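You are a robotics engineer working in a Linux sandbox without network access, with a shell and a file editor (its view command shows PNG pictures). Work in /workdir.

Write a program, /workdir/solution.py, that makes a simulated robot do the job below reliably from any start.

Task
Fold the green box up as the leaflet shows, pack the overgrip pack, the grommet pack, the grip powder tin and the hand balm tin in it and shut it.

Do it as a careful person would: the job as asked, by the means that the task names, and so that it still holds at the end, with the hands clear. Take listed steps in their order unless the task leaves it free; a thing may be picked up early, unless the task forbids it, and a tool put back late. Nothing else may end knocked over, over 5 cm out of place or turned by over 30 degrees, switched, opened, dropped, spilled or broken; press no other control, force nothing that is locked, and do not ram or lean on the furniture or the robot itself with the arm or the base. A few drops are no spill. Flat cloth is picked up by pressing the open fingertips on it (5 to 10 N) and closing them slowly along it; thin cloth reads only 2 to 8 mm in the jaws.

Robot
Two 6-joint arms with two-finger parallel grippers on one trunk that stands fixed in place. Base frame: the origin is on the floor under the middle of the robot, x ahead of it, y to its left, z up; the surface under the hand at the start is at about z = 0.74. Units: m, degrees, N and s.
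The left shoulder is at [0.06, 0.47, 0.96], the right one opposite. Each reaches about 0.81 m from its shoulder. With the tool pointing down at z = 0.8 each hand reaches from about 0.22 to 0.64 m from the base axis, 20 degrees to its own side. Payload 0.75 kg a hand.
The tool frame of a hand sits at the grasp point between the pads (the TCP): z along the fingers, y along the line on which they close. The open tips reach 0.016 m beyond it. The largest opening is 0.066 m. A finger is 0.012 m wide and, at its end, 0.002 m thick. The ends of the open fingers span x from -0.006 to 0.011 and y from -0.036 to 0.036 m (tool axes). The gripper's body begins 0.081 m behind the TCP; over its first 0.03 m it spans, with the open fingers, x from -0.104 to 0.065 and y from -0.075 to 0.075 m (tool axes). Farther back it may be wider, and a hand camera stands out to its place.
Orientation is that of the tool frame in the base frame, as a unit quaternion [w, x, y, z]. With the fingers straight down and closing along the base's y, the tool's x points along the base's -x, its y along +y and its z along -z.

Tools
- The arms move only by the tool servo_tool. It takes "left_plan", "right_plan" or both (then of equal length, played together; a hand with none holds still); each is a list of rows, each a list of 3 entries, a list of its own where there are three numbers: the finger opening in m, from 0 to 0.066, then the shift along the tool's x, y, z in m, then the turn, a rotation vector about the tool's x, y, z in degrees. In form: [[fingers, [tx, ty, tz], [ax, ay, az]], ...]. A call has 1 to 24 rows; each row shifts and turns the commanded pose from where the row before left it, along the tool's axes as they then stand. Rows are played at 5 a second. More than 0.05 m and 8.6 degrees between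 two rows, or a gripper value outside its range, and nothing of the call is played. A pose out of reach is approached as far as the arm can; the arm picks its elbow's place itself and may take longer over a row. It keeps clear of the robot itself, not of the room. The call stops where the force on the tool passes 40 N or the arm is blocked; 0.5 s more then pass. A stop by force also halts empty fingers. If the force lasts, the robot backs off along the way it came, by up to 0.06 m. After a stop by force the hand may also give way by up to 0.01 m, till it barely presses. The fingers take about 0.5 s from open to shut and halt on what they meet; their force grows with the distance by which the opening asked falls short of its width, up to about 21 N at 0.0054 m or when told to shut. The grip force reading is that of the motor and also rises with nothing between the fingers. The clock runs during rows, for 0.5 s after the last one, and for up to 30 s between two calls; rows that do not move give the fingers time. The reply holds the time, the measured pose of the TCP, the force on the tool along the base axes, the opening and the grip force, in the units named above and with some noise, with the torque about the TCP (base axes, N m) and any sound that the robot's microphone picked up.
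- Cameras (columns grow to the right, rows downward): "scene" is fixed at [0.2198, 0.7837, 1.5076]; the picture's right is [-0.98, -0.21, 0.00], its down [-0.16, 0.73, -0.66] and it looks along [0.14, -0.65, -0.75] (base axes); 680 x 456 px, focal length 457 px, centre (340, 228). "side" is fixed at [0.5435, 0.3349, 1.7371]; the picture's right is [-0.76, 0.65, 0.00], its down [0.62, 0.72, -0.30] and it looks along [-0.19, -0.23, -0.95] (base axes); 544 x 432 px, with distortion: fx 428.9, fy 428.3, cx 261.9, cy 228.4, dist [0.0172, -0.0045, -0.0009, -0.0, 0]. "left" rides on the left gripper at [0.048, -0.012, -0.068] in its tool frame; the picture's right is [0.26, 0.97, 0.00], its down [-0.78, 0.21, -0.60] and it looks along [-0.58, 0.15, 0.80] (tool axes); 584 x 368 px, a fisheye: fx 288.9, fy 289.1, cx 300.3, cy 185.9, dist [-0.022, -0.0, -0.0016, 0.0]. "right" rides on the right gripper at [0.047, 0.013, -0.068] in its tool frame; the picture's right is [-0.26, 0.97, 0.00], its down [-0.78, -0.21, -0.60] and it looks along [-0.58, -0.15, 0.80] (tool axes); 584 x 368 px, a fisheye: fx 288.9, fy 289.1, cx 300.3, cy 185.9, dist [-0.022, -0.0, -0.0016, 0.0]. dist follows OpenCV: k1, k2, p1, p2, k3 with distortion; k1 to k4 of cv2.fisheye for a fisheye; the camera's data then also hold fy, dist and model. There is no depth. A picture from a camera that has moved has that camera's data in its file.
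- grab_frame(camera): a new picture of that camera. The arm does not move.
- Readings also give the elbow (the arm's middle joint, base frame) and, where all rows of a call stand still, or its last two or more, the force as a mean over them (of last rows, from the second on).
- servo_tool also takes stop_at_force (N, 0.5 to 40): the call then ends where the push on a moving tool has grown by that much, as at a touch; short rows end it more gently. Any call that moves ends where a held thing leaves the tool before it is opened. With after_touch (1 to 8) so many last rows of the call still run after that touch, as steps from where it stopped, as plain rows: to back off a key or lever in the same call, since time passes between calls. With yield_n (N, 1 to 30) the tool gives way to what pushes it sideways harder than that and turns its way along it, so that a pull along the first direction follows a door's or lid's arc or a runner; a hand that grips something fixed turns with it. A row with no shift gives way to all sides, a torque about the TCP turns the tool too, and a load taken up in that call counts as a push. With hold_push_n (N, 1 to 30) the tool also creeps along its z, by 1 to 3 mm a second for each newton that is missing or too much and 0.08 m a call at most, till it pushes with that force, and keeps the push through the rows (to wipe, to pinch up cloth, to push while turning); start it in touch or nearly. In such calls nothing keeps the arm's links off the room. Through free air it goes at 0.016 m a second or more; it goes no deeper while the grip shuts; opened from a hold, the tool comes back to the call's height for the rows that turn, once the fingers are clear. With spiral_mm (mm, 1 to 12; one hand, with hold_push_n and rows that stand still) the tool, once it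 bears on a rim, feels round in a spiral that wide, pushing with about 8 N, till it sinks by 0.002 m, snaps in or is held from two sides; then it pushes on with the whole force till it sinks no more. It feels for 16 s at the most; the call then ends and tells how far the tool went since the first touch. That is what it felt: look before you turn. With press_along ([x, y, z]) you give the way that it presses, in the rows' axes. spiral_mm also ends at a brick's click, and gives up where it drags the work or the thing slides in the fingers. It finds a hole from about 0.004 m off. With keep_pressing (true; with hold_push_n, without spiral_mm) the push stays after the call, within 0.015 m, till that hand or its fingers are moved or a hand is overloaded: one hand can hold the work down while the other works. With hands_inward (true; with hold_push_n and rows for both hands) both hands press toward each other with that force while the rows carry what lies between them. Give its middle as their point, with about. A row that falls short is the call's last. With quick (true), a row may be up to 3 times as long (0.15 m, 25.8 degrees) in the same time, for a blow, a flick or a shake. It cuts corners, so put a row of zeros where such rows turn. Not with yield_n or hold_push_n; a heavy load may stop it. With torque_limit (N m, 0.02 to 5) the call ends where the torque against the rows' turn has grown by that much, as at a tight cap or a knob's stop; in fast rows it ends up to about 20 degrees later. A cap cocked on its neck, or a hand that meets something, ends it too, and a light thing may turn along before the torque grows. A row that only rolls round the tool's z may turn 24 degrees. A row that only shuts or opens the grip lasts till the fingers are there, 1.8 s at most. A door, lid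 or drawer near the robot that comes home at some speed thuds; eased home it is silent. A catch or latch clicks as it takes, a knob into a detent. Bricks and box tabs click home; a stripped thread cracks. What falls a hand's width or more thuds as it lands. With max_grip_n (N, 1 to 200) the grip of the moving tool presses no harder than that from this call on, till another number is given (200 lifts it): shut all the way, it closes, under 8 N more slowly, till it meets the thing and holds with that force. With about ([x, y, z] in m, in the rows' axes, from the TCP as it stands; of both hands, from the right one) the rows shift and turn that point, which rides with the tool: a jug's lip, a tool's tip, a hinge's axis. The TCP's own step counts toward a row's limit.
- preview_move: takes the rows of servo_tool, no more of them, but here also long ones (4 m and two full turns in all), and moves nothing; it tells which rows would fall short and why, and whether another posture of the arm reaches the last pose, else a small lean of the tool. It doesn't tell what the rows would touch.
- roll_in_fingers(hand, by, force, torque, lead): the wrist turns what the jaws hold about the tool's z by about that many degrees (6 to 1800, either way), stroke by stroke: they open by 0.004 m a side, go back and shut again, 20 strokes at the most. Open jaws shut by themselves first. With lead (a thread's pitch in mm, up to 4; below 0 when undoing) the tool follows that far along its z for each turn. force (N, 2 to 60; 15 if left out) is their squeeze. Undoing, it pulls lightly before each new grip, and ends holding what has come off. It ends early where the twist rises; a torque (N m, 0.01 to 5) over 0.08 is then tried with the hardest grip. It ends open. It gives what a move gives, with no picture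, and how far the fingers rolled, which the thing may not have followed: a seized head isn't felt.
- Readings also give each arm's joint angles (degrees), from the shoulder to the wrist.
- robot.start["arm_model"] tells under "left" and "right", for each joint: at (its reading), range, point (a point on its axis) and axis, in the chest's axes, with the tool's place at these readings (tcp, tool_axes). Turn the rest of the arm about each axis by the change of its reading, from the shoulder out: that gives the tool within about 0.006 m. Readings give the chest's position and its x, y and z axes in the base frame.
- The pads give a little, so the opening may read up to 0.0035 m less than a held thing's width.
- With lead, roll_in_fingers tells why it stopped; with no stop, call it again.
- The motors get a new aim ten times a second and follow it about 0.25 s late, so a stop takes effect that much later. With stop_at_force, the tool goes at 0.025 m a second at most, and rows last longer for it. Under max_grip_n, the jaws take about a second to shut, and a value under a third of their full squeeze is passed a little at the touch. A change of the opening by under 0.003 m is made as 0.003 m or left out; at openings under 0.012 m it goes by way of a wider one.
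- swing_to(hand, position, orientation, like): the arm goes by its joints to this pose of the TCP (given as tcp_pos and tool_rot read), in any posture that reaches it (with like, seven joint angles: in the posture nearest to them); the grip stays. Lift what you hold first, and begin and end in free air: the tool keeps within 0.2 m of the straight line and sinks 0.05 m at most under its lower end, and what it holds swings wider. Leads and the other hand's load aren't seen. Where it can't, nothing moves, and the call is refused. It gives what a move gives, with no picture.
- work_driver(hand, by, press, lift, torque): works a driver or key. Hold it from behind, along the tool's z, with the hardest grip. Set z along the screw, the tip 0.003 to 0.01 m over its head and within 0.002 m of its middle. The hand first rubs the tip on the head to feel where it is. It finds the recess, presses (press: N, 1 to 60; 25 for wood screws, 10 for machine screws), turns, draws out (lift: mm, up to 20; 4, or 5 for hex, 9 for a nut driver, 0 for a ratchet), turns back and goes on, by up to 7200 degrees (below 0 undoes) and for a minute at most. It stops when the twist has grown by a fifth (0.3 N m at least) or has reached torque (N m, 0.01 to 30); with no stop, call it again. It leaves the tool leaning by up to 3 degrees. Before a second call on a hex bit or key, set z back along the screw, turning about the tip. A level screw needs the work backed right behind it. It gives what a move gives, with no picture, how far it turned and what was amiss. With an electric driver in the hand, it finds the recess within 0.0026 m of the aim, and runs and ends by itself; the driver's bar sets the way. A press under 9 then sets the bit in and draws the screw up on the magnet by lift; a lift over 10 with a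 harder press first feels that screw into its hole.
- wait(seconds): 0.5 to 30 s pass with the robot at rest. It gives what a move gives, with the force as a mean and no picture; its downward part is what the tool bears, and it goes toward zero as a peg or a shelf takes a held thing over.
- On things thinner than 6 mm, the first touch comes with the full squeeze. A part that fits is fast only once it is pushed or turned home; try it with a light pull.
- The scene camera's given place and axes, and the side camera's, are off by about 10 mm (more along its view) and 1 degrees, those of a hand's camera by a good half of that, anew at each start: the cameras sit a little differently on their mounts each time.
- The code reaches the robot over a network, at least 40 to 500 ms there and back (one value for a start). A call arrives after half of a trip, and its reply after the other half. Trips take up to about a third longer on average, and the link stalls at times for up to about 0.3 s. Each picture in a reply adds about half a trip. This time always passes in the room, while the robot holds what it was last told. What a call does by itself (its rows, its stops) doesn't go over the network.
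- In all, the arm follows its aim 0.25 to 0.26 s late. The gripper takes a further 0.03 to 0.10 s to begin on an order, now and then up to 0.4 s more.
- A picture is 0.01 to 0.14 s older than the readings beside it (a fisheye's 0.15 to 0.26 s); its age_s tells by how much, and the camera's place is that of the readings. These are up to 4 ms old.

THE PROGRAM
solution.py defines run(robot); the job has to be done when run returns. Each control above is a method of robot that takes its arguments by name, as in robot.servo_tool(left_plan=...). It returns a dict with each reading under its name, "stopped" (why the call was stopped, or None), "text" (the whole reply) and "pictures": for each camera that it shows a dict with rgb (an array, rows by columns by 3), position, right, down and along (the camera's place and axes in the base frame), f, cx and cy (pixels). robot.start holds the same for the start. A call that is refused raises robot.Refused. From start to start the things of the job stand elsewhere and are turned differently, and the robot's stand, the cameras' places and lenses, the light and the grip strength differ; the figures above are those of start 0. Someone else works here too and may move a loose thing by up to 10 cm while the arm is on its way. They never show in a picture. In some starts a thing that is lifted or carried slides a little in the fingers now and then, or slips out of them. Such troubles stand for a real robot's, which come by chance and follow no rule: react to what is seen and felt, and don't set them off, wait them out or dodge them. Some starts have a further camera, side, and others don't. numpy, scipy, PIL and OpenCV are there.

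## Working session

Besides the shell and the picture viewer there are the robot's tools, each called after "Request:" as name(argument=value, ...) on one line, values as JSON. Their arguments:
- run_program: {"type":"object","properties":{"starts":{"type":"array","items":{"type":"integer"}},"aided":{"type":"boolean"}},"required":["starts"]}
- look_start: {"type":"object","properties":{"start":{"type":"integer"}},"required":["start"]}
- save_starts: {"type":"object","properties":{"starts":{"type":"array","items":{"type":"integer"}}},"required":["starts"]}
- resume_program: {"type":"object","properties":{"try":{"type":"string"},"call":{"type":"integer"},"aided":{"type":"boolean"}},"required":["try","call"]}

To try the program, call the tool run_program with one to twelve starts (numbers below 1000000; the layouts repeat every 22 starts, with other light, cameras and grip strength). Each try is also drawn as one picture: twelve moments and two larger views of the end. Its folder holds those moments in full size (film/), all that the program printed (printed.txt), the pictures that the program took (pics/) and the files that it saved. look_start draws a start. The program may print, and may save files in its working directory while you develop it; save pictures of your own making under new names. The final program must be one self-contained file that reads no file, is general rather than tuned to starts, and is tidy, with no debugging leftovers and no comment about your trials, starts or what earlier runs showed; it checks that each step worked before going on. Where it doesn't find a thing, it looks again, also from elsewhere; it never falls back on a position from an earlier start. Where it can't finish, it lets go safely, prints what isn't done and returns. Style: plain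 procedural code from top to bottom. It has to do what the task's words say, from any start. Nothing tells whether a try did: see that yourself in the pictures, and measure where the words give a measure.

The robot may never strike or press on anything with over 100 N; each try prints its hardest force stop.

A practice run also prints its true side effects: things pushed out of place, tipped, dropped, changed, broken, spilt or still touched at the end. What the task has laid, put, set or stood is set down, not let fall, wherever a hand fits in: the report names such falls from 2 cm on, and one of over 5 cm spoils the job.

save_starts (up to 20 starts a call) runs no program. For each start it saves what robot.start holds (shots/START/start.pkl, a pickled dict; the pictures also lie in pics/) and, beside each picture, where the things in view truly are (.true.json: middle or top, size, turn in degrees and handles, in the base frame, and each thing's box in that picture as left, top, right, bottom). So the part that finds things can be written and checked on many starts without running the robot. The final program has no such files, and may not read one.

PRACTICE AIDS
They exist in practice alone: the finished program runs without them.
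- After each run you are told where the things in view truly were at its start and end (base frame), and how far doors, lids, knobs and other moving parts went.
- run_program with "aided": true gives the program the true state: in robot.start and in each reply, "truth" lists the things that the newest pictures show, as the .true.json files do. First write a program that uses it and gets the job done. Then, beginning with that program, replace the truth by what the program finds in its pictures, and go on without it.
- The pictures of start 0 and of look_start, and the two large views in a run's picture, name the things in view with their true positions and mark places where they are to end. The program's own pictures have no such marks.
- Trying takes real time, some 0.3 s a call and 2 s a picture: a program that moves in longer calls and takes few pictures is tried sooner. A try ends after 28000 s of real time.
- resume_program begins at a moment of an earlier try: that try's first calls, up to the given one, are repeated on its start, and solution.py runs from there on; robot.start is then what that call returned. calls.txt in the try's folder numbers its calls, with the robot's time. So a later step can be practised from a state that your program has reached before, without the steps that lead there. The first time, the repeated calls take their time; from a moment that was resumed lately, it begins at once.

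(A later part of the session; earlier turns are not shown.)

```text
truly, at the end (base frame, m): green box middle [0.369, 0.207, 0.742], turned -5.0 degrees; overgrip pack middle [0.436, -0.191, 0.758], turned 94.0 degrees; green box inside top [0.37, 0.209, 0.743], turned -5.0 degrees; grommet pack middle [0.43, -0.111, 0.758], turned 94.0 degrees; grip powder tin middle [0.541, -0.185, 0.758], turned 94.0 degrees; hand balm tin middle [0.535, -0.105, 0.758], turned 94.0 degrees; green box inner wall middle [0.361, 0.115, 0.806], turned to 79.5 degrees (shut 90.0, open 0.0); green box wall top middle [0.359, 0.097, 0.786], turned to 9.3 degrees (shut 90.0, open 0.0); green box front wall middle [0.361, 0.114, 0.763], turned to 52.0 degrees (shut 90.0, open 0.0); green box left front ear middle [0.304, 0.138, 0.77], turned to 85.8 degrees (shut 90.0, open 0.0); green box left side middle [0.282, 0.215, 0.768], turned to 86.7 degrees (shut 90.0, open 0.0); green box right side middle [0.457, 0.199, 0.768], turned to 86.1 degrees (shut 90.0, open 0.0); green box left back ear middle [0.318, 0.288, 0.77], turned to 85.7 degrees (shut 90.0, open 0.0); green box right back ear middle [0.436, 0.277, 0.77], turned to 84.8 degrees (shut 90.0, open 0.0); green box back wall middle [0.379, 0.31, 0.742], turned to -0.0 degrees (shut 90.0, open 0.0); goods board middle [0.488, -0.149, 0.746], turned 94.0 degrees
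truly, parts that move: green box right side turns from 90 (shut) to 0 (open) degrees: -0 at the start, -0 to 146.4 on the way, 86.1 at the end; green box front wall turns from 90 (shut) to 0 (open) degrees: -0 at the start, -0.7 to 90.5 on the way, 52 at the end; green box wall top turns from 90 (shut) to 0 (open) degrees: -0 at the start, -1.6 to 23.1 on the way, 9.3 at the end; green box right front ear turns from 90 (shut) to 0 (open) degrees: -0 at the start, -22.9 to 146.7 on the way, 85.3 at the end; green box back wall turns from 90 (shut) to 0 (open) degrees: -0 at the start, -2.8 to 0.5 on the way, -0 at the end; green box inner wall turns from 90 (shut) to 0 (open) degrees: -0 at the start, -0 to 133.2 on the way, 79.5 at the end; green box left side turns from 90 (shut) to 0 (open) degrees: -0 at the start, -0 to 147.2 on the way, 86.7 at the end; green box right back ear turns from 90 (shut) to 0 (open) degrees: 0 at the start, -23.1 to 148.1 on the way, 84.8 at the end
survey 50; fold_sides 180; fold_ears 334; inner 412; inner 506; ", line 1568, in run
    f(); save(f.__name__)
    ~^^
  File "solution.py", line 1252, in lock_front
    raise RuntimeError("the front wall does not lock")
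RuntimeError: the front wall does not lock

start 11: the program ran to its end; ended at 1518 s after 780 calls; force stops 0; side effects: none; picture: runs/056_start11/film.png
truly, at the start (base frame, m): green box middle [0.373, 0.183, 0.741], turned 0.0 degrees; overgrip pack middle [0.4, -0.089, 0.758], turned 4.0 degrees; green box inside top [0.373, 0.185, 0.743], turned 0.0 degrees; grommet pack middle [0.48, -0.083, 0.758], turned 4.0 degrees; grip powder tin middle [0.406, -0.194, 0.758], turned 4.0 degrees; hand balm tin middle [0.486, -0.188, 0.758], turned 4.0 degrees; goods board middle [0.442, -0.141, 0.746], turned 4.0 degrees; green box inner wall middle [0.373, 0.021, 0.741], turned to -0.0 degrees (shut 90.0, open 0.0); green box front wall middle [0.373, 0.08, 0.741], turned to -0.0 degrees (shut 90.0, open 0.0); green box wall top middle [0.373, 0.05, 0.741], turned to -0.0 degrees (shut 90.0, open 0.0); green box left front ear middle [0.26, 0.081, 0.741], turned to -0.0 degrees (shut 90.0, open 0.0); green box left side middle [0.26, 0.183, 0.741], turned to -0.0 degrees (shut 90.0, open 0.0); green box right front ear middle [0.486, 0.081, 0.741], turned to -0.0 degrees (shut 90.0, open 0.0); green box right side middle [0.486, 0.183, 0.741], turned to -0.0 degrees (shut 90.0, open 0.0); green box back wall middle [0.373, 0.287, 0.741], turned to -0.0 degrees (shut 90.0, open 0.0); green box left back ear middle [0.26, 0.286, 0.741], turned to 0.0 degrees (shut 90.0, open 0.0)
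truly, at the end (base frame, m): green box middle [0.354, 0.092, 0.741], turned -5.0 degrees; green box inside top [0.354, 0.094, 0.743], turned -5.0 degrees; goods board middle [0.442, -0.141, 0.746], turned 4.0 degrees; green box wall top middle [0.347, 0.019, 0.795], turned to 77.3 degrees (shut 90.0, open 0.0); green box lid middle [0.355, 0.099, 0.791], turned to 94.5 degrees (shut 90.0, open 0.0); green box front wall middle [0.347, 0.016, 0.768], turned to 89.6 degrees (shut 90.0, open 0.0); green box inner wall middle [0.348, 0.023, 0.77], turned to 101.8 degrees (shut 90.0, open 0.0); green box left lid wing middle [0.275, 0.104, 0.771], turned to 95.7 degrees (shut 90.0, open 0.0); green box left side middle [0.268, 0.1, 0.768], turned to 89.7 degrees (shut 90.0, open 0.0); green box back wall middle [0.361, 0.169, 0.768], turned to 88.2 degrees (shut 90.0, open 0.0); green box right side middle [0.44, 0.084, 0.768], turned to 89.7 degrees (shut 90.0, open 0.0); red t-shirt middle [0.667, -0.344, 0.772], its own corners (two of the hem, then the upper outer ends) [[0.746, -0.339, 0.741], [0.674, -0.348, 0.741], [0.618, -0.246, 0.741], [0.722, -0.421, 0.741]], the middle of its top edge [0.583, -0.322, 0.745], 21% lying open
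truly, parts that move: green box inner wall turns from 90 (shut) to 0 (open) degrees: -0 at the start, -0 to 123.4 on the way, 101.8 at the end; green box front wall turns from 90 (shut) to 0 (open) degrees: -0 at the start, -0.9 to 90.6 on the way, 89.6 at the end; green box wall top turns from 90 (shut) to 0 (open) degrees: -0 at the start, -0 to 80 on the way, 77.3 at the end; green box left front ear turns from 90 (shut) to 0 (open) degrees: -0 at the start, -22.5 to 145.6 on the way, 89.6 at the end; green box left side turns from 90 (shut) to 0 (open) degrees: -0 at the start, -0 to 146.2 on the way, 89.7 at the end; green box right front ear turns from 90 (shut) to 0 (open) degrees: -0 at the start, -18.1 to 145.5 on the way, 89.6 at the end; green box right side turns from 90 (shut) to 0 (open) degrees: -0 at the start, -0 to 144.6 on the way, 89.7 at the end; green box back wall turns from 90 (shut) to 0 (open) degrees: -0 at the start, -0.8 to 90 on the way, 88.2 at the end
survey 50; fold_sides 169; fold_ears 292; inner 389; lock_front 458; fold_lid_flaps 607; pack 729; shut_lid 780; DONE

start 13: the program ran to its end; ended at 1197 s after 602 calls; force stops 0; side effects: none; picture: runs/056_start13/film.png
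truly, at the start (base frame, m): green box middle [0.311, 0.163, 0.741], turned 20.0 degrees; overgrip pack middle [0.397, -0.21, 0.758], turned -159.0 degrees; green box inside top [0.31, 0.165, 0.743], turned 20.0 degrees; grommet pack middle [0.323, -0.238, 0.758], turned -159.0 degrees; grip powder tin middle [0.362, -0.111, 0.758], turned -159.0 degrees; hand balm tin middle [0.287, -0.14, 0.758], turned -159.0 degrees; green box front wall middle [0.346, 0.066, 0.741], turned to -0.0 degrees (shut 90.0, open 0.0); green box wall top middle [0.356, 0.038, 0.741], turned to -0.0 degrees (shut 90.0, open 0.0); green box inner wall middle [0.366, 0.01, 0.741], turned to -0.0 degrees (shut 90.0, open 0.0); green box right front ear middle [0.452, 0.105, 0.741], turned to -0.0 degrees (shut 90.0, open 0.0); green box left front ear middle [0.239, 0.029, 0.741], turned to -0.0 degrees (shut 90.0, open 0.0); green box right side middle [0.417, 0.202, 0.741], turned to -0.0 degrees (shut 90.0, open 0.0); green box left side middle [0.204, 0.125, 0.741], turned to -0.0 degrees (shut 90.0, open 0.0); goods board middle [0.342, -0.172, 0.746], turned -159.0 degrees; green box back wall middle [0.276, 0.26, 0.741], turned to -0.0 degrees (shut 90.0, open 0.0); green box right back ear middle [0.382, 0.298, 0.741], turned to 0.0 degrees (shut 90.0, open 0.0)
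truly, at the end (base frame, m): green box middle [0.313, 0.106, 0.742], turned 0.0 degrees; overgrip pack middle [0.397, -0.21, 0.758], turned -159.0 degrees; green box inside top [0.313, 0.107, 0.743], turned 0.0 degrees; grommet pack middle [0.323, -0.238, 0.758], turned -159.0 degrees; grip powder tin middle [0.362, -0.111, 0.758], turned -159.0 degrees; hand balm tin middle [0.287, -0.14, 0.758], turned -159.0 degrees; green box right lid wing middle [0.412, 0.31, 0.752], turned to 31.5 degrees (shut 90.0, open 0.0); green box lid middle [0.313, 0.307, 0.741], turned to 0.0 degrees (shut 90.0, open 0.0); green box lid flap middle [0.313, 0.4, 0.742], turned to 0.2 degrees (shut 90.0, open 0.0); green box right back ear middle [0.371, 0.181, 0.769], turned to 85.8 degrees (shut 90.0, open 0.0); goods board middle [0.342, -0.172, 0.746], turned -159.0 degrees; green box back wall middle [0.313, 0.209, 0.742], turned to -0.0 degrees (shut 90.0, open 0.0); green box left lid wing middle [0.211, 0.31, 0.742], turned to 0.1 degrees (shut 90.0, open 0.0); green box left back ear middle [0.255, 0.18, 0.769], turned to 86.6 degrees (shut 90.0, open 0.0); green box right side middle [0.4, 0.105, 0.768], turned to 88.8 degrees (shut 90.0, open 0.0); green box wall top middle [0.313, 0.032, 0.795], turned to 78.7 degrees (shut 90.0, open 0.0)
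truly, parts that move: green box front wall turns from 90 (shut) to 0 (open) degrees: -0 at the start, -0.1 to 90.6 on the way, 89.6 at the end; green box wall top turns from 90 (shut) to 0 (open) degrees: -0 at the start, -0 to 80.4 on the way, 78.7 at the end; green box inner wall turns from 90 (shut) to 0 (open) degrees: -0 at the start, -0 to 124.8 on the way, 100.3 at the end; green box right front ear turns from 90 (shut) to 0 (open) degrees: -0 at the start, -20.6 to 146.4 on the way, 89.6 at the end; green box left front ear turns from 90 (shut) to 0 (open) degrees: -0 at the start, -20.7 to 145.9 on the way, 89.6 at the end; green box right side turns from 90 (shut) to 0 (open) degrees: -0 at the start, -0 to 145.5 on the way, 88.8 at the end; green box left side turns from 90 (shut) to 0 (open) degrees: -0 at the start, -0 to 145.5 on the way, 88.8 at the end; green box back wall turns from 90 (shut) to 0 (open) degrees: -0 at the start, -2.4 to 0.3 on the way, -0 at the end
survey 50; fold_sides 197; fold_ears 331; inner 398; lock_front 448; 86, 164)
    ~~~~^^^^^^^^^^^^^^^^^^^^^^^^^^^^^^^^^^
  File "solution.py", line 1012, in fold
    raise RuntimeError(f"the {crease} does not come up")
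RuntimeError: the right lid wing does not come up

start 14: the program ran to its end; ended at 1498 s after 756 calls; force stops 1, the hardest at 40 N; side effects: none; picture: runs/056_start14/film.png
truly, at the start (base frame, m): green box middle [0.373, 0.14, 0.741], turned 31.0 degrees; overgrip pack middle [0.417, -0.149, 0.758], turned -76.0 degrees; green box inside top [0.372, 0.141, 0.743], turned 31.0 degrees; grommet pack middle [0.436, -0.227, 0.758], turned -76.0 degrees; grip powder tin middle [0.315, -0.172, 0.758], turned -76.0 degrees; hand balm tin middle [0.334, -0.25, 0.758], turned -76.0 degrees; goods board middle [0.373, -0.199, 0.746], turned -76.0 degrees; green box left side middle [0.276, 0.081, 0.741], turned to -0.0 degrees (shut 90.0, open 0.0); red t-shirt middle [0.617, -0.344, 0.772], its own corners (two of the hem, then the upper outer ends) [[0.696, -0.34, 0.741], [0.624, -0.348, 0.741], [0.568, -0.246, 0.741], [0.672, -0.421, 0.741]], the middle of its top edge [0.533, -0.322, 0.745], 21% lying open; green box left front ear middle [0.33, -0.007, 0.741], turned to -0.0 degrees (shut 90.0, open 0.0); green box front wall middle [0.426, 0.051, 0.741], turned to -0.0 degrees (shut 90.0, open 0.0); green box left back ear middle [0.223, 0.168, 0.741], turned to 0.0 degrees (shut 90.0, open 0.0); green box back wall middle [0.319, 0.228, 0.741], turned to -0.0 degrees (shut 90.0, open 0.0); green box wall top middle [0.442, 0.026, 0.741], turned to -0.0 degrees (shut 90.0, open 0.0); green box inner wall middle [0.457, 0.001, 0.741], turned to 0.0 degrees (shut 90.0, open 0.0); green box right side middle [0.469, 0.199, 0.741], turned to -0.0 degrees (shut 90.0, open 0.0)
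truly, at the end (base frame, m): green box middle [0.363, 0.093, 0.741], turned -8.0 degrees; green box inside top [0.363, 0.094, 0.743], turned -8.0 degrees; goods board middle [0.373, -0.199, 0.746], turned -76.0 degrees; green box wall top middle [0.352, 0.02, 0.795], turned to 84.0 degrees (shut 90.0, open 0.0); green box lid middle [0.364, 0.1, 0.791], turned to 94.8 degrees (shut 90.0, open 0.0); green box front wall middle [0.352, 0.017, 0.768], turned to 89.5 degrees (shut 90.0, open 0.0); green box inner wall middle [0.353, 0.024, 0.769], turned to 95.2 degrees (shut 90.0, open 0.0); green box lid flap middle [0.353, 0.028, 0.766], turned to 85.0 degrees (shut 90.0, open 0.0); green box left lid wing middle [0.284, 0.109, 0.771], turned to 95.0 degrees (shut 90.0, open 0.0); green box left side middle [0.277, 0.105, 0.768], turned to 89.7 degrees (shut 90.0, open 0.0); green box back wall middle [0.374, 0.169, 0.768], turned to 87.8 degrees (shut 90.0, open 0.0); green box right lid wing middle [0.445, 0.085, 0.771], turned to 88.1 degrees (shut 90.0, open 0.0); green box right side middle [0.449, 0.08, 0.768], turned to 89.7 degrees (shut 90.0, open 0.0); red t-shirt middle [0.617, -0.344, 0.772], its own corners (two of the hem, then the upper outer ends) [[0.696, -0.34, 0.741], [0.624, -0.348, 0.741], [0.568, -0.246, 0.741], [0.672, -0.421, 0.741]], the middle of its top edge [0.533, -0.322, 0.745], 21% lying open; box leaflet middle [0.687, 0.151, 0.873], turned -97.0 degrees
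truly, parts that move: green box left side turns from 90 (shut) to 0 (open) degrees: -0 at the start, -0 to 146.4 on the way, 89.7 at the end; green box left front ear turns from 90 (shut) to 0 (open) degrees: -0 at the start, -23 to 146.7 on the way, 89.6 at the end; green box front wall turns from 90 (shut) to 0 (open) degrees: -0 at the start, -0.1 to 91.1 on the way, 89.5 at the end; green box left back ear turns from 90 (shut) to 0 (open) degrees: 0 at the start, -23.2 to 147.6 on the way, 89.5 at the end; green box back wall turns from 90 (shut) to 0 (open) degrees: -0 at the start, -0.3 to 89.7 on the way, 87.8 at the end; green box wall top turns from 90 (shut) to 0 (open) degrees: -0 at the start, -0 to 95.4 on the way, 84 at the end; green box inner wall turns from 90 (shut) to 0 (open) degrees: 0 at the start, 0 to 107.6 on the way, 95.2 at the end; green box right side turns from 90 (shut) to 0 (open) degrees: -0 at the start, -0 to 144.8 on the way, 89.7 at the end
survey 50; fold_sides 168; fold_ears 315; inner 381; lock_front 415; fold_lid_flaps 597; pack 705; shut_lid 756; DONE

start 15: the program ran to its end; ended at 920 s after 461 calls; force stops 1, the hardest at 44 N; side effects: none; picture: runs/056_start15/film.png
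truly, at the start (base frame, m): green box middle [0.402, 0.158, 0.741], turned 29.0 degrees; overgrip pack middle [0.31, -0.195, 0.758], turned 95.0 degrees; green box inside top [0.401, 0.16, 0.743], turned 29.0 degrees; grommet pack middle [0.303, -0.115, 0.758], turned 95.0 degrees; grip powder tin middle [0.415, -0.187, 0.758], turned 95.0 degrees; hand balm tin middle [0.408, -0.107, 0.758], turned 95.0 degrees; goods board middle [0.362, -0.152, 0.746], turned 95.0 degrees; green box left side middle [0.303, 0.103, 0.741], turned to -0.0 degrees (shut 90.0, open 0.0); green box left front ear middle [0.353, 0.014, 0.741], turned to -0.0 degrees (shut 90.0, open 0.0); green box left back ear middle [0.253, 0.193, 0.741], turned to 0.0 degrees (shut 90.0, open 0.0); green box inner wall middle [0.481, 0.016, 0.741], turned to -0.0 degrees (shut 90.0, open 0.0); green box front wall middle [0.452, 0.068, 0.741], turned to -0.0 degrees (shut 90.0, open 0.0); green box back wall middle [0.351, 0.248, 0.741], turned to -0.0 degrees (shut 90.0, open 0.0); green box wall top middle [0.467, 0.042, 0.741], turned to -0.0 degrees (shut 90.0, open 0.0); red t-shirt middle [0.617, -0.344, 0.772], its own corners (two of the hem, then the upper outer ends) [[0.696, -0.339, 0.741], [0.624, -0.348, 0.741], [0.568, -0.246, 0.741], [0.672, -0.421, 0.741]], the middle of its top edge [0.533, -0.322, 0.745], 21% lying open; green box left lid wing middle [0.213, 0.287, 0.741], turned to 0.0 degrees (shut 90.0, open 0.0)
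truly, at the end (base frame, m): green box middle [0.358, 0.186, 0.741], turned -8.0 degrees; overgrip pack middle [0.31, -0.195, 0.758], turned 95.0 degrees; green box inside top [0.358, 0.188, 0.743], turned -8.0 degrees; grommet pack middle [0.303, -0.115, 0.758], turned 95.0 degrees; grip powder tin middle [0.415, -0.187, 0.758], turned 95.0 degrees; hand balm tin middle [0.408, -0.107, 0.758], turned 95.0 degrees; green box wall top middle [0.347, 0.113, 0.796], turned to 69.8 degrees (shut 90.0, open 0.0); green box inner wall middle [0.348, 0.117, 0.771], turned to 107.8 degrees (shut 90.0, open 0.0); green box front wall middle [0.347, 0.11, 0.768], turned to 89.7 degrees (shut 90.0, open 0.0); green box left front ear middle [0.29, 0.122, 0.769], turned to 89.6 degrees (shut 90.0, open 0.0); green box right side middle [0.444, 0.173, 0.768], turned to 88.3 degrees (shut 90.0, open 0.0); goods board middle [0.362, -0.152, 0.746], turned 95.0 degrees; green box left side middle [0.272, 0.199, 0.768], turned to 88.3 degrees (shut 90.0, open 0.0); green box right back ear middle [0.426, 0.253, 0.769], turned to 84.7 degrees (shut 90.0, open 0.0); green box left back ear middle [0.311, 0.269, 0.769], turned to 85.2 degrees (shut 90.0, open 0.0); green box back wall middle [0.373, 0.288, 0.741], turned to -0.0 degrees (shut 90.0, open 0.0)
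truly, parts that move: green box left side turns from 90 (shut) to 0 (open) degrees: -0 at the start, -0 to 146.2 on the way, 88.3 at the end; green box left front ear turns from 90 (shut) to 0 (open) degrees: -0 at the start, -22.3 to 146.2 on the way, 89.6 at the end; green box left back ear turns from 90 (shut) to 0 (open) degrees: 0 at the start, -22.6 to 147.9 on the way, 85.2 at the end; green box inner wall turns from 90 (shut) to 0 (open) degrees: -0 at the start, -0.9 to 109.6 on the way, 107.8 at the end; green box front wall turns from 90 (shut) to 0 (open) degrees: -0 at the start, -2.6 to 91.1 on the way, 89.7 at the end; green box back wall turns from 90 (shut) to 0 (open) degrees: -0 at the start, -0.3 to 0.4 on the way, -0 at the end; green box wall top turns from 90 (shut) to 0 (open) degrees: -0 at the start, -0 to 97.1 on the way, 69.8 at the end; green box left lid wing turns from 90 (shut) to 0 (open) degrees: 0 at the start, 0 to 0.2 on the way, 0.2 at the end
survey 50; fold_sides 179; fold_ears 303; inner 403; ", line 1568, in run
    f(); save(f.__name__)
    ~^^
  File "solution.py", line 1252, in lock_front
    raise RuntimeError("the front wall does not lock")
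RuntimeError: the front wall does not lock

start 16: the program ran to its end; ended at 1672 s after 893 calls; force stops 1, the hardest at 40 N; side effects: none; picture: runs/056_start16/film.png
truly, at the start (base frame, m): green box middle [0.437, 0.128, 0.741], turned 19.0 degrees; overgrip pack middle [0.36, -0.214, 0.758], turned 8.0 degrees; green box inside top [0.436, 0.13, 0.743], turned 19.0 degrees; grommet pack middle [0.439, -0.203, 0.758], turned 8.0 degrees; grip powder tin middle [0.373, -0.319, 0.758], turned 8.0 degrees; hand balm tin middle [0.452, -0.307, 0.758], turned 8.0 degrees; green box left side middle [0.33, 0.092, 0.741], turned to -0.0 degrees (shut 90.0, open 0.0); green box left front ear middle [0.363, -0.005, 0.741], turned to -0.0 degrees (shut 90.0, open 0.0); green box left back ear middle [0.297, 0.189, 0.741], turned to 0.0 degrees (shut 90.0, open 0.0); green box front wall middle [0.47, 0.031, 0.741], turned to -0.0 degrees (shut 90.0, open 0.0); green box wall top middle [0.48, 0.002, 0.741], turned to -0.0 degrees (shut 90.0, open 0.0); green box back wall middle [0.404, 0.226, 0.741], turned to -0.0 degrees (shut 90.0, open 0.0); green box inner wall middle [0.49, -0.025, 0.741], turned to 0.0 degrees (shut 90.0, open 0.0); goods board middle [0.406, -0.263, 0.746], turned 8.0 degrees; green box right side middle [0.544, 0.165, 0.741], turned to -0.0 degrees (shut 90.0, open 0.0); green box left lid wing middle [0.274, 0.289, 0.741], turned to 0.0 degrees (shut 90.0, open 0.0)
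truly, at the end (base frame, m): green box middle [0.36, 0.103, 0.741], turned -6.0 degrees; green box inside top [0.36, 0.105, 0.743], turned -6.0 degrees; goods board middle [0.406, -0.263, 0.746], turned 8.0 degrees; green box lid middle [0.36, 0.11, 0.791], turned to 94.4 degrees (shut 90.0, open 0.0); green box wall top middle [0.352, 0.03, 0.795], turned to 77.9 degrees (shut 90.0, open 0.0); green box front wall middle [0.352, 0.027, 0.768], turned to 89.6 degrees (shut 90.0, open 0.0); green box left lid wing middle [0.28, 0.115, 0.771], turned to 94.7 degrees (shut 90.0, open 0.0); green box inner wall middle [0.353, 0.034, 0.77], turned to 101.2 degrees (shut 90.0, open 0.0); green box left side middle [0.273, 0.112, 0.768], turned to 89.7 degrees (shut 90.0, open 0.0); green box lid flap middle [0.353, 0.038, 0.766], turned to 85.5 degrees (shut 90.0, open 0.0); green box back wall middle [0.367, 0.18, 0.768], turned to 88.3 degrees (shut 90.0, open 0.0); green box right side middle [0.446, 0.094, 0.768], turned to 89.7 degrees (shut 90.0, open 0.0); red t-shirt middle [0.667, -0.444, 0.772], its own corners (two of the hem, then the upper outer ends) [[0.746, -0.44, 0.741], [0.674, -0.448, 0.741], [0.618, -0.346, 0.741], [0.722, -0.521, 0.741]], the middle of its top edge [0.583, -0.422, 0.745], 21% lying open; box leaflet middle [0.747, 0.022, 0.873], turned -108.0 degrees
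truly, parts that move: green box left side turns from 90 (shut) to 0 (open) degrees: -0 at the start, -0 to 146.4 on the way, 89.7 at the end; green box left front ear turns from 90 (shut) to 0 (open) degrees: -0 at the start, -22.8 to 145.6 on the way, 89.6 at the end; green box left back ear turns from 90 (shut) to 0 (open) degrees: 0 at the start, -23.1 to 148.8 on the way, 89.5 at the end; green box front wall turns from 90 (shut) to 0 (open) degrees: -0 at the start, -0.1 to 91.1 on the way, 89.6 at the end; green box wall top turns from 90 (shut) to 0 (open) degrees: -0 at the start, -0 to 80.3 on the way, 77.9 at the end; green box back wall turns from 90 (shut) to 0 (open) degrees: -0 at the start, -0.5 to 90.5 on the way, 88.3 at the end; green box inner wall turns from 90 (shut) to 0 (open) degrees: 0 at the start, -0.1 to 120 on the way, 101.2 at the end; green box right side turns from 90 (shut) to 0 (open) degrees: -0 at the start, -0 to 143.7 on the way, 89.7 at the end
survey 50; fold_sides 253; fold_ears 376; inner 464; lock_front 532; fold_lid_flaps 724; pack 842; shut_lid 893; DONE

start 17: the program ran to its end; ended at 1726 s after 806 calls; force stops 3, the hardest at 40 N; side effects: none; picture: runs/056_start17/film.png
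truly, at the start (base frame, m): green box middle [0.393, 0.269, 0.741], turned 25.0 degrees; overgrip pack middle [0.364, -0.057, 0.758], turned 5.0 degrees; green box inside top [0.392, 0.271, 0.743], turned 25.0 degrees; grommet pack middle [0.444, -0.049, 0.758], turned 5.0 degrees; grip powder tin middle [0.372, -0.161, 0.758], turned 5.0 degrees; hand balm tin middle [0.452, -0.154, 0.758], turned 5.0 degrees; goods board middle [0.407, -0.108, 0.746], turned 5.0 degrees; green box left front ear middle [0.335, 0.128, 0.741], turned to -0.0 degrees (shut 90.0, open 0.0); green box front wall middle [0.437, 0.176, 0.741], turned to -0.0 degrees (shut 90.0, open 0.0); green box wall top middle [0.45, 0.149, 0.741], turned to -0.0 degrees (shut 90.0, open 0.0); green box left side middle [0.291, 0.22, 0.741], turned to -0.0 degrees (shut 90.0, open 0.0); green box inner wall middle [0.463, 0.122, 0.741], turned to -0.0 degrees (shut 90.0, open 0.0); green box right front ear middle [0.539, 0.225, 0.741], turned to -0.0 degrees (shut 90.0, open 0.0); green box left back ear middle [0.247, 0.313, 0.741], turned to 0.0 degrees (shut 90.0, open 0.0); green box back wall middle [0.349, 0.362, 0.741], turned to -0.0 degrees (shut 90.0, open 0.0); green box right side middle [0.495, 0.318, 0.741], turned to -0.0 degrees (shut 90.0, open 0.0)
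truly, at the end (base frame, m): green box middle [0.349, 0.108, 0.741], turned -5.0 degrees; green box inside top [0.349, 0.11, 0.743], turned -5.0 degrees; goods board middle [0.407, -0.113, 0.746], turned 5.0 degrees; green box lid middle [0.35, 0.115, 0.791], turned to 94.1 degrees (shut 90.0, open 0.0); green box wall top middle [0.343, 0.035, 0.795], turned to 78.1 degrees (shut 90.0, open 0.0); green box front wall middle [0.343, 0.032, 0.768], turned to 89.6 degrees (shut 90.0, open 0.0); green box left lid wing middle [0.27, 0.119, 0.771], turned to 95.0 degrees (shut 90.0, open 0.0); green box inner wall middle [0.343, 0.039, 0.77], turned to 101.0 degrees (shut 90.0, open 0.0); green box left side middle [0.263, 0.116, 0.768], turned to 89.6 degrees (shut 90.0, open 0.0); green box back wall middle [0.356, 0.186, 0.768], turned to 88.5 degrees (shut 90.0, open 0.0); green box right lid wing middle [0.432, 0.106, 0.771], turned to 88.1 degrees (shut 90.0, open 0.0); green box right side middle [0.435, 0.101, 0.768], turned to 89.7 degrees (shut 90.0, open 0.0); red t-shirt middle [0.717, -0.294, 0.772], its own corners (two of the hem, then the upper outer ends) [[0.796, -0.289, 0.741], [0.724, -0.298, 0.741], [0.668, -0.196, 0.741], [0.772, -0.371, 0.741]], the middle of its top edge [0.633, -0.272, 0.745], 21% lying open
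truly, parts that move: green box left front ear turns from 90 (shut) to 0 (open) degrees: -0 at the start, -24.3 to 146.3 on the way, 89.6 at the end; green box front wall turns from 90 (shut) to 0 (open) degrees: -0 at the start, -2.8 to 90.9 on the way, 89.6 at the end; green box wall top turns from 90 (shut) to 0 (open) degrees: -0 at the start, -0.1 to 79.8 on the way, 78.1 at the end; green box left side turns from 90 (shut) to 0 (open) degrees: -0 at the start, -0 to 146.9 on the way, 89.6 at the end; green box inner wall turns from 90 (shut) to 0 (open) degrees: -0 at the start, -0 to 120.8 on the way, 101 at the end; green box right front ear turns from 90 (shut) to 0 (open) degrees: -0 at the start, -23.2 to 146.1 on the way, 89.6 at the end; green box left back ear turns from 90 (shut) to 0 (open) degrees: 0 at the start, -24.6 to 149.2 on the way, 89.5 at the end; green box back wall turns from 90 (shut) to 0 (open) degrees: -0 at the start, -0.3 to 88.8 on the way, 88.5 at the end
survey 50; fold_sides 203; fold_ears 326; inner 426; lock_front 477; fold_lid_flaps 637; pack 755; shut_lid 806; DONE
```

```bash
cd /workdir; ./summ 056
```

```text
== 056_start10
[524] SETBACK the inner wall is not down:   
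    raise RuntimeError("the front wall does not lock")
RuntimeError: the front wall does not lock
[474] press 40: |r g0/26 F 0,-3,12 |l g10/2 F -2,2,1 
[538] look 0 0 0 err 5,-0,-0 F~90(52) T~-0(9) I~94(80): F=52 T=9 I=80 B=-0 LS=87 RS=86 LFE=86 RFE=85 x=369 y=207 yaw=-5 tilt=0  
== 056_start11
[701] SETBACK the hand balm tin is not in the hand:   
[446] press 23: T=80 I=100 RS=89 |r g0/19 F -2,-6,19 |l g10/1 F 1,-1,1 ['click, click']
[765] guided: Lid=79 Fl=101 yaw=-6 
[780] look 380 327 209 145 130 125 140 35 65 err 4,-1,0 : RW=88  
== 056_start13
    raise RuntimeError(f"the {crease} does not come up")
RuntimeError: the right lid wing does not come up
[436] press 18: T=80 I=99 RS=89 |r g0/20 F 1,6,16 |l g12/0 F 2,-2,2 ['click, click']
[602] look 0 err 2,-1,0 RBE~92(86): RW=32  
== 056_start14
[66] SETBACK row 7 (left hand):  40 N 
[403] press 18: F=90 T=83 I=97 LFE=91 RFE=91 x=356 y=199 |r g0/26 F 1,3,15 |l g11/1 F 5,-3,-4 ['click, click']
[741] guided: Lid=80 Fl=101 
[756] look 384 345 273 238 179 187 195 50 72 err 7,-1,-2 T~79(84) I~100(95):   
== 056_start15
[447] SETBACK row 4 (right hand):  44 N 
    raise RuntimeError("the front wall does not lock")
RuntimeError: the front wall does not lock
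[446] press 37: |r g0/23 F -1,0,33 |l g12/0 F 5,-3,-3 
[461] look 0 err -4,-0,0 F~95(90) T~-0(70) I~88(108): x=358 y=186  
== 056_start16
[209] SETBACK row 7 (left hand):  40 N 
[520] press 23: T=80 I=100 |r g0/24 F -2,-1,19 |l g10/1 F 4,-4,-3 ['click, click']
[878] guided: Lid=77 Fl=110 yaw=-6 
[893] look 344 258 184 159 119 138 142 10 36 err -2,2,-2 Lid~90(94): Fl=86 RS=90 RW=88  
== 056_start17
[78] SETBACK row 16 (left hand):  40 N 
[148] SETBACK row 7 (left hand):  40 N 
[377] SETBACK row 19 (left hand):  40 N 
[465] press 23: T=80 I=99 |r g0/25 F 2,-6,20 |l g12/0 F 0,-0,-0 ['click, click']
[791] guided: Lid=83 Fl=106 yaw=-5 
[806] look 413 368 247 191 112 85 125 69 48 err 4,-4,-1 : RS=90 RW=88  
== 056_start24
[366] SETBACK row 5 (right hand):  45 N 
    raise RuntimeError("the lid does not stay shut")
RuntimeError: the lid does not stay shut
[467] press 18: T=89 I=91 x=369 |r g0/19 F 1,-6,16 |l g10/0 F 5,-1,-4 ['click, click']
[793] guided: Fl=50 y=89 
[808] look -310 -294 -281 -281 -259 -277 -280 -321 -276 err 21,231,-73 T~78(88) I~100(92) Lid~68(38) Fl~66(43) LW~92(98) RW~92(77)
== 056_start26
[452] SETBACK the inner wall is not down:   
[484] SETBACK the inner wall is not down:   
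[811] SETBACK row 5 (right hand):  40 N 
[544] press 31: T=80 I=99 |r g0/25 F 2,11,21 |l g10/0 F -1,1,-1 ['click, click']
[885] guided: Lid=82 Fl=104 
[900] look 286 239 103 71 5 59 61 -21 3 err -0,-5,0 : RS=90 RW=88  
== 056_start3
[379] press 18: T=82 I=97 x=359 y=198 |r g0/23 F 2,1,17 |l g10/0 F -1,2,1 ['click, click']
[726] guided: Lid=82 Fl=107 yaw=-8 
[741] look 359 309 230 200 163 134 149 26 59 err 5,1,0 :   
== 056_start6
[683] SETBACK the overgrip pack is not in the hand:   
[498] press 34: T=81 I=100 |r g0/23 F 1,-2,24 |l g10/1 F 0,-1,0 ['click, click']
[834] guided: Lid=77 Fl=111 
[849] look 384 303 243 225 146 171 172 102 95 err 7,1,0 : B=88 Lid=94 Fl=86 RS=90 RW=88  
== 056_start8
<run_path>.Setback: out of reach
[513] press 18: T=80 I=100 |r g0/24 F 1,-9,20 |l g9/4 F -3,3,3 ['click, click']
[877] STOP:   
```

```bash
cd /workdir && ls && wc -l src/* && cat mk && cat summ
```

```text
__pycache__
bak
dev
flt
last
layouts.pkl
lg
lsim.py
mk
mont.py
off.py
out
par
pics
plot.py
poses1.pkl
replay.py
runs
shots
solution.py
src
st
start0
summ
summ.py
t1.py
t10.py
t11.py
t12.py
t13.py
t14.py
t15.py
t16.py
t17.py
t18.py
t19.py
t2.py
t20.py
t21.py
t22.py
t23.py
t24.py
t25.py
t26.py
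t27.py
t28.py
t3.py
t4.py
t5.py
t6.py
t7.py
t8.py
t9.py
tr.py
v
   86 src/a_geom.py
  211 src/b_arm.py
  102 src/c_box.py
  319 src/d_see.py
  174 src/e_util.py
  241 src/f_fold.py
  121 src/g_lock.py
  100 src/h_pack.py
  104 src/i_shut.py
   26 src/j_main.py
 1484 total
#!/bin/bash
# mk [run state step] ; UNTIL=step
cat src/*.py dev/dbg.py dev/main.py $EXTRA > solution.py
if [ -n "$1" ]; then echo "FROM=('$1','$2','$3')"; else echo "FROM=None"; fi >> solution.py
echo "UNTIL='$UNTIL'; run=quiet(run)" >> solution.py
python -m py_compile solution.py
#!/bin/bash
# summ runno : setbacks, stops and the end of each start's log
for d in runs/$1_*; do echo "== ${d#runs/}"; grep -E "SETBACK|REACH|Error|Setback:" $d/out.txt | sed -E 's/\(the readings.*//; s/the force on the tool passed its limit at//; s/stopped in //' | cut -c1-90; grep -E "press [0-9]+" $d/out.txt | tail -n1 | sed -E 's/miss [-0-9,]+//g; s/ +/ /g'; grep -E "guided" $d/out.txt | cut -d'|' -f1; grep '^\[' $d/out.txt | tail -n1 | sed -E 's/ [0-9]+\/[0-9]+//g; s/\.[0-9]{2}//g' | cut -c1-130; done
```

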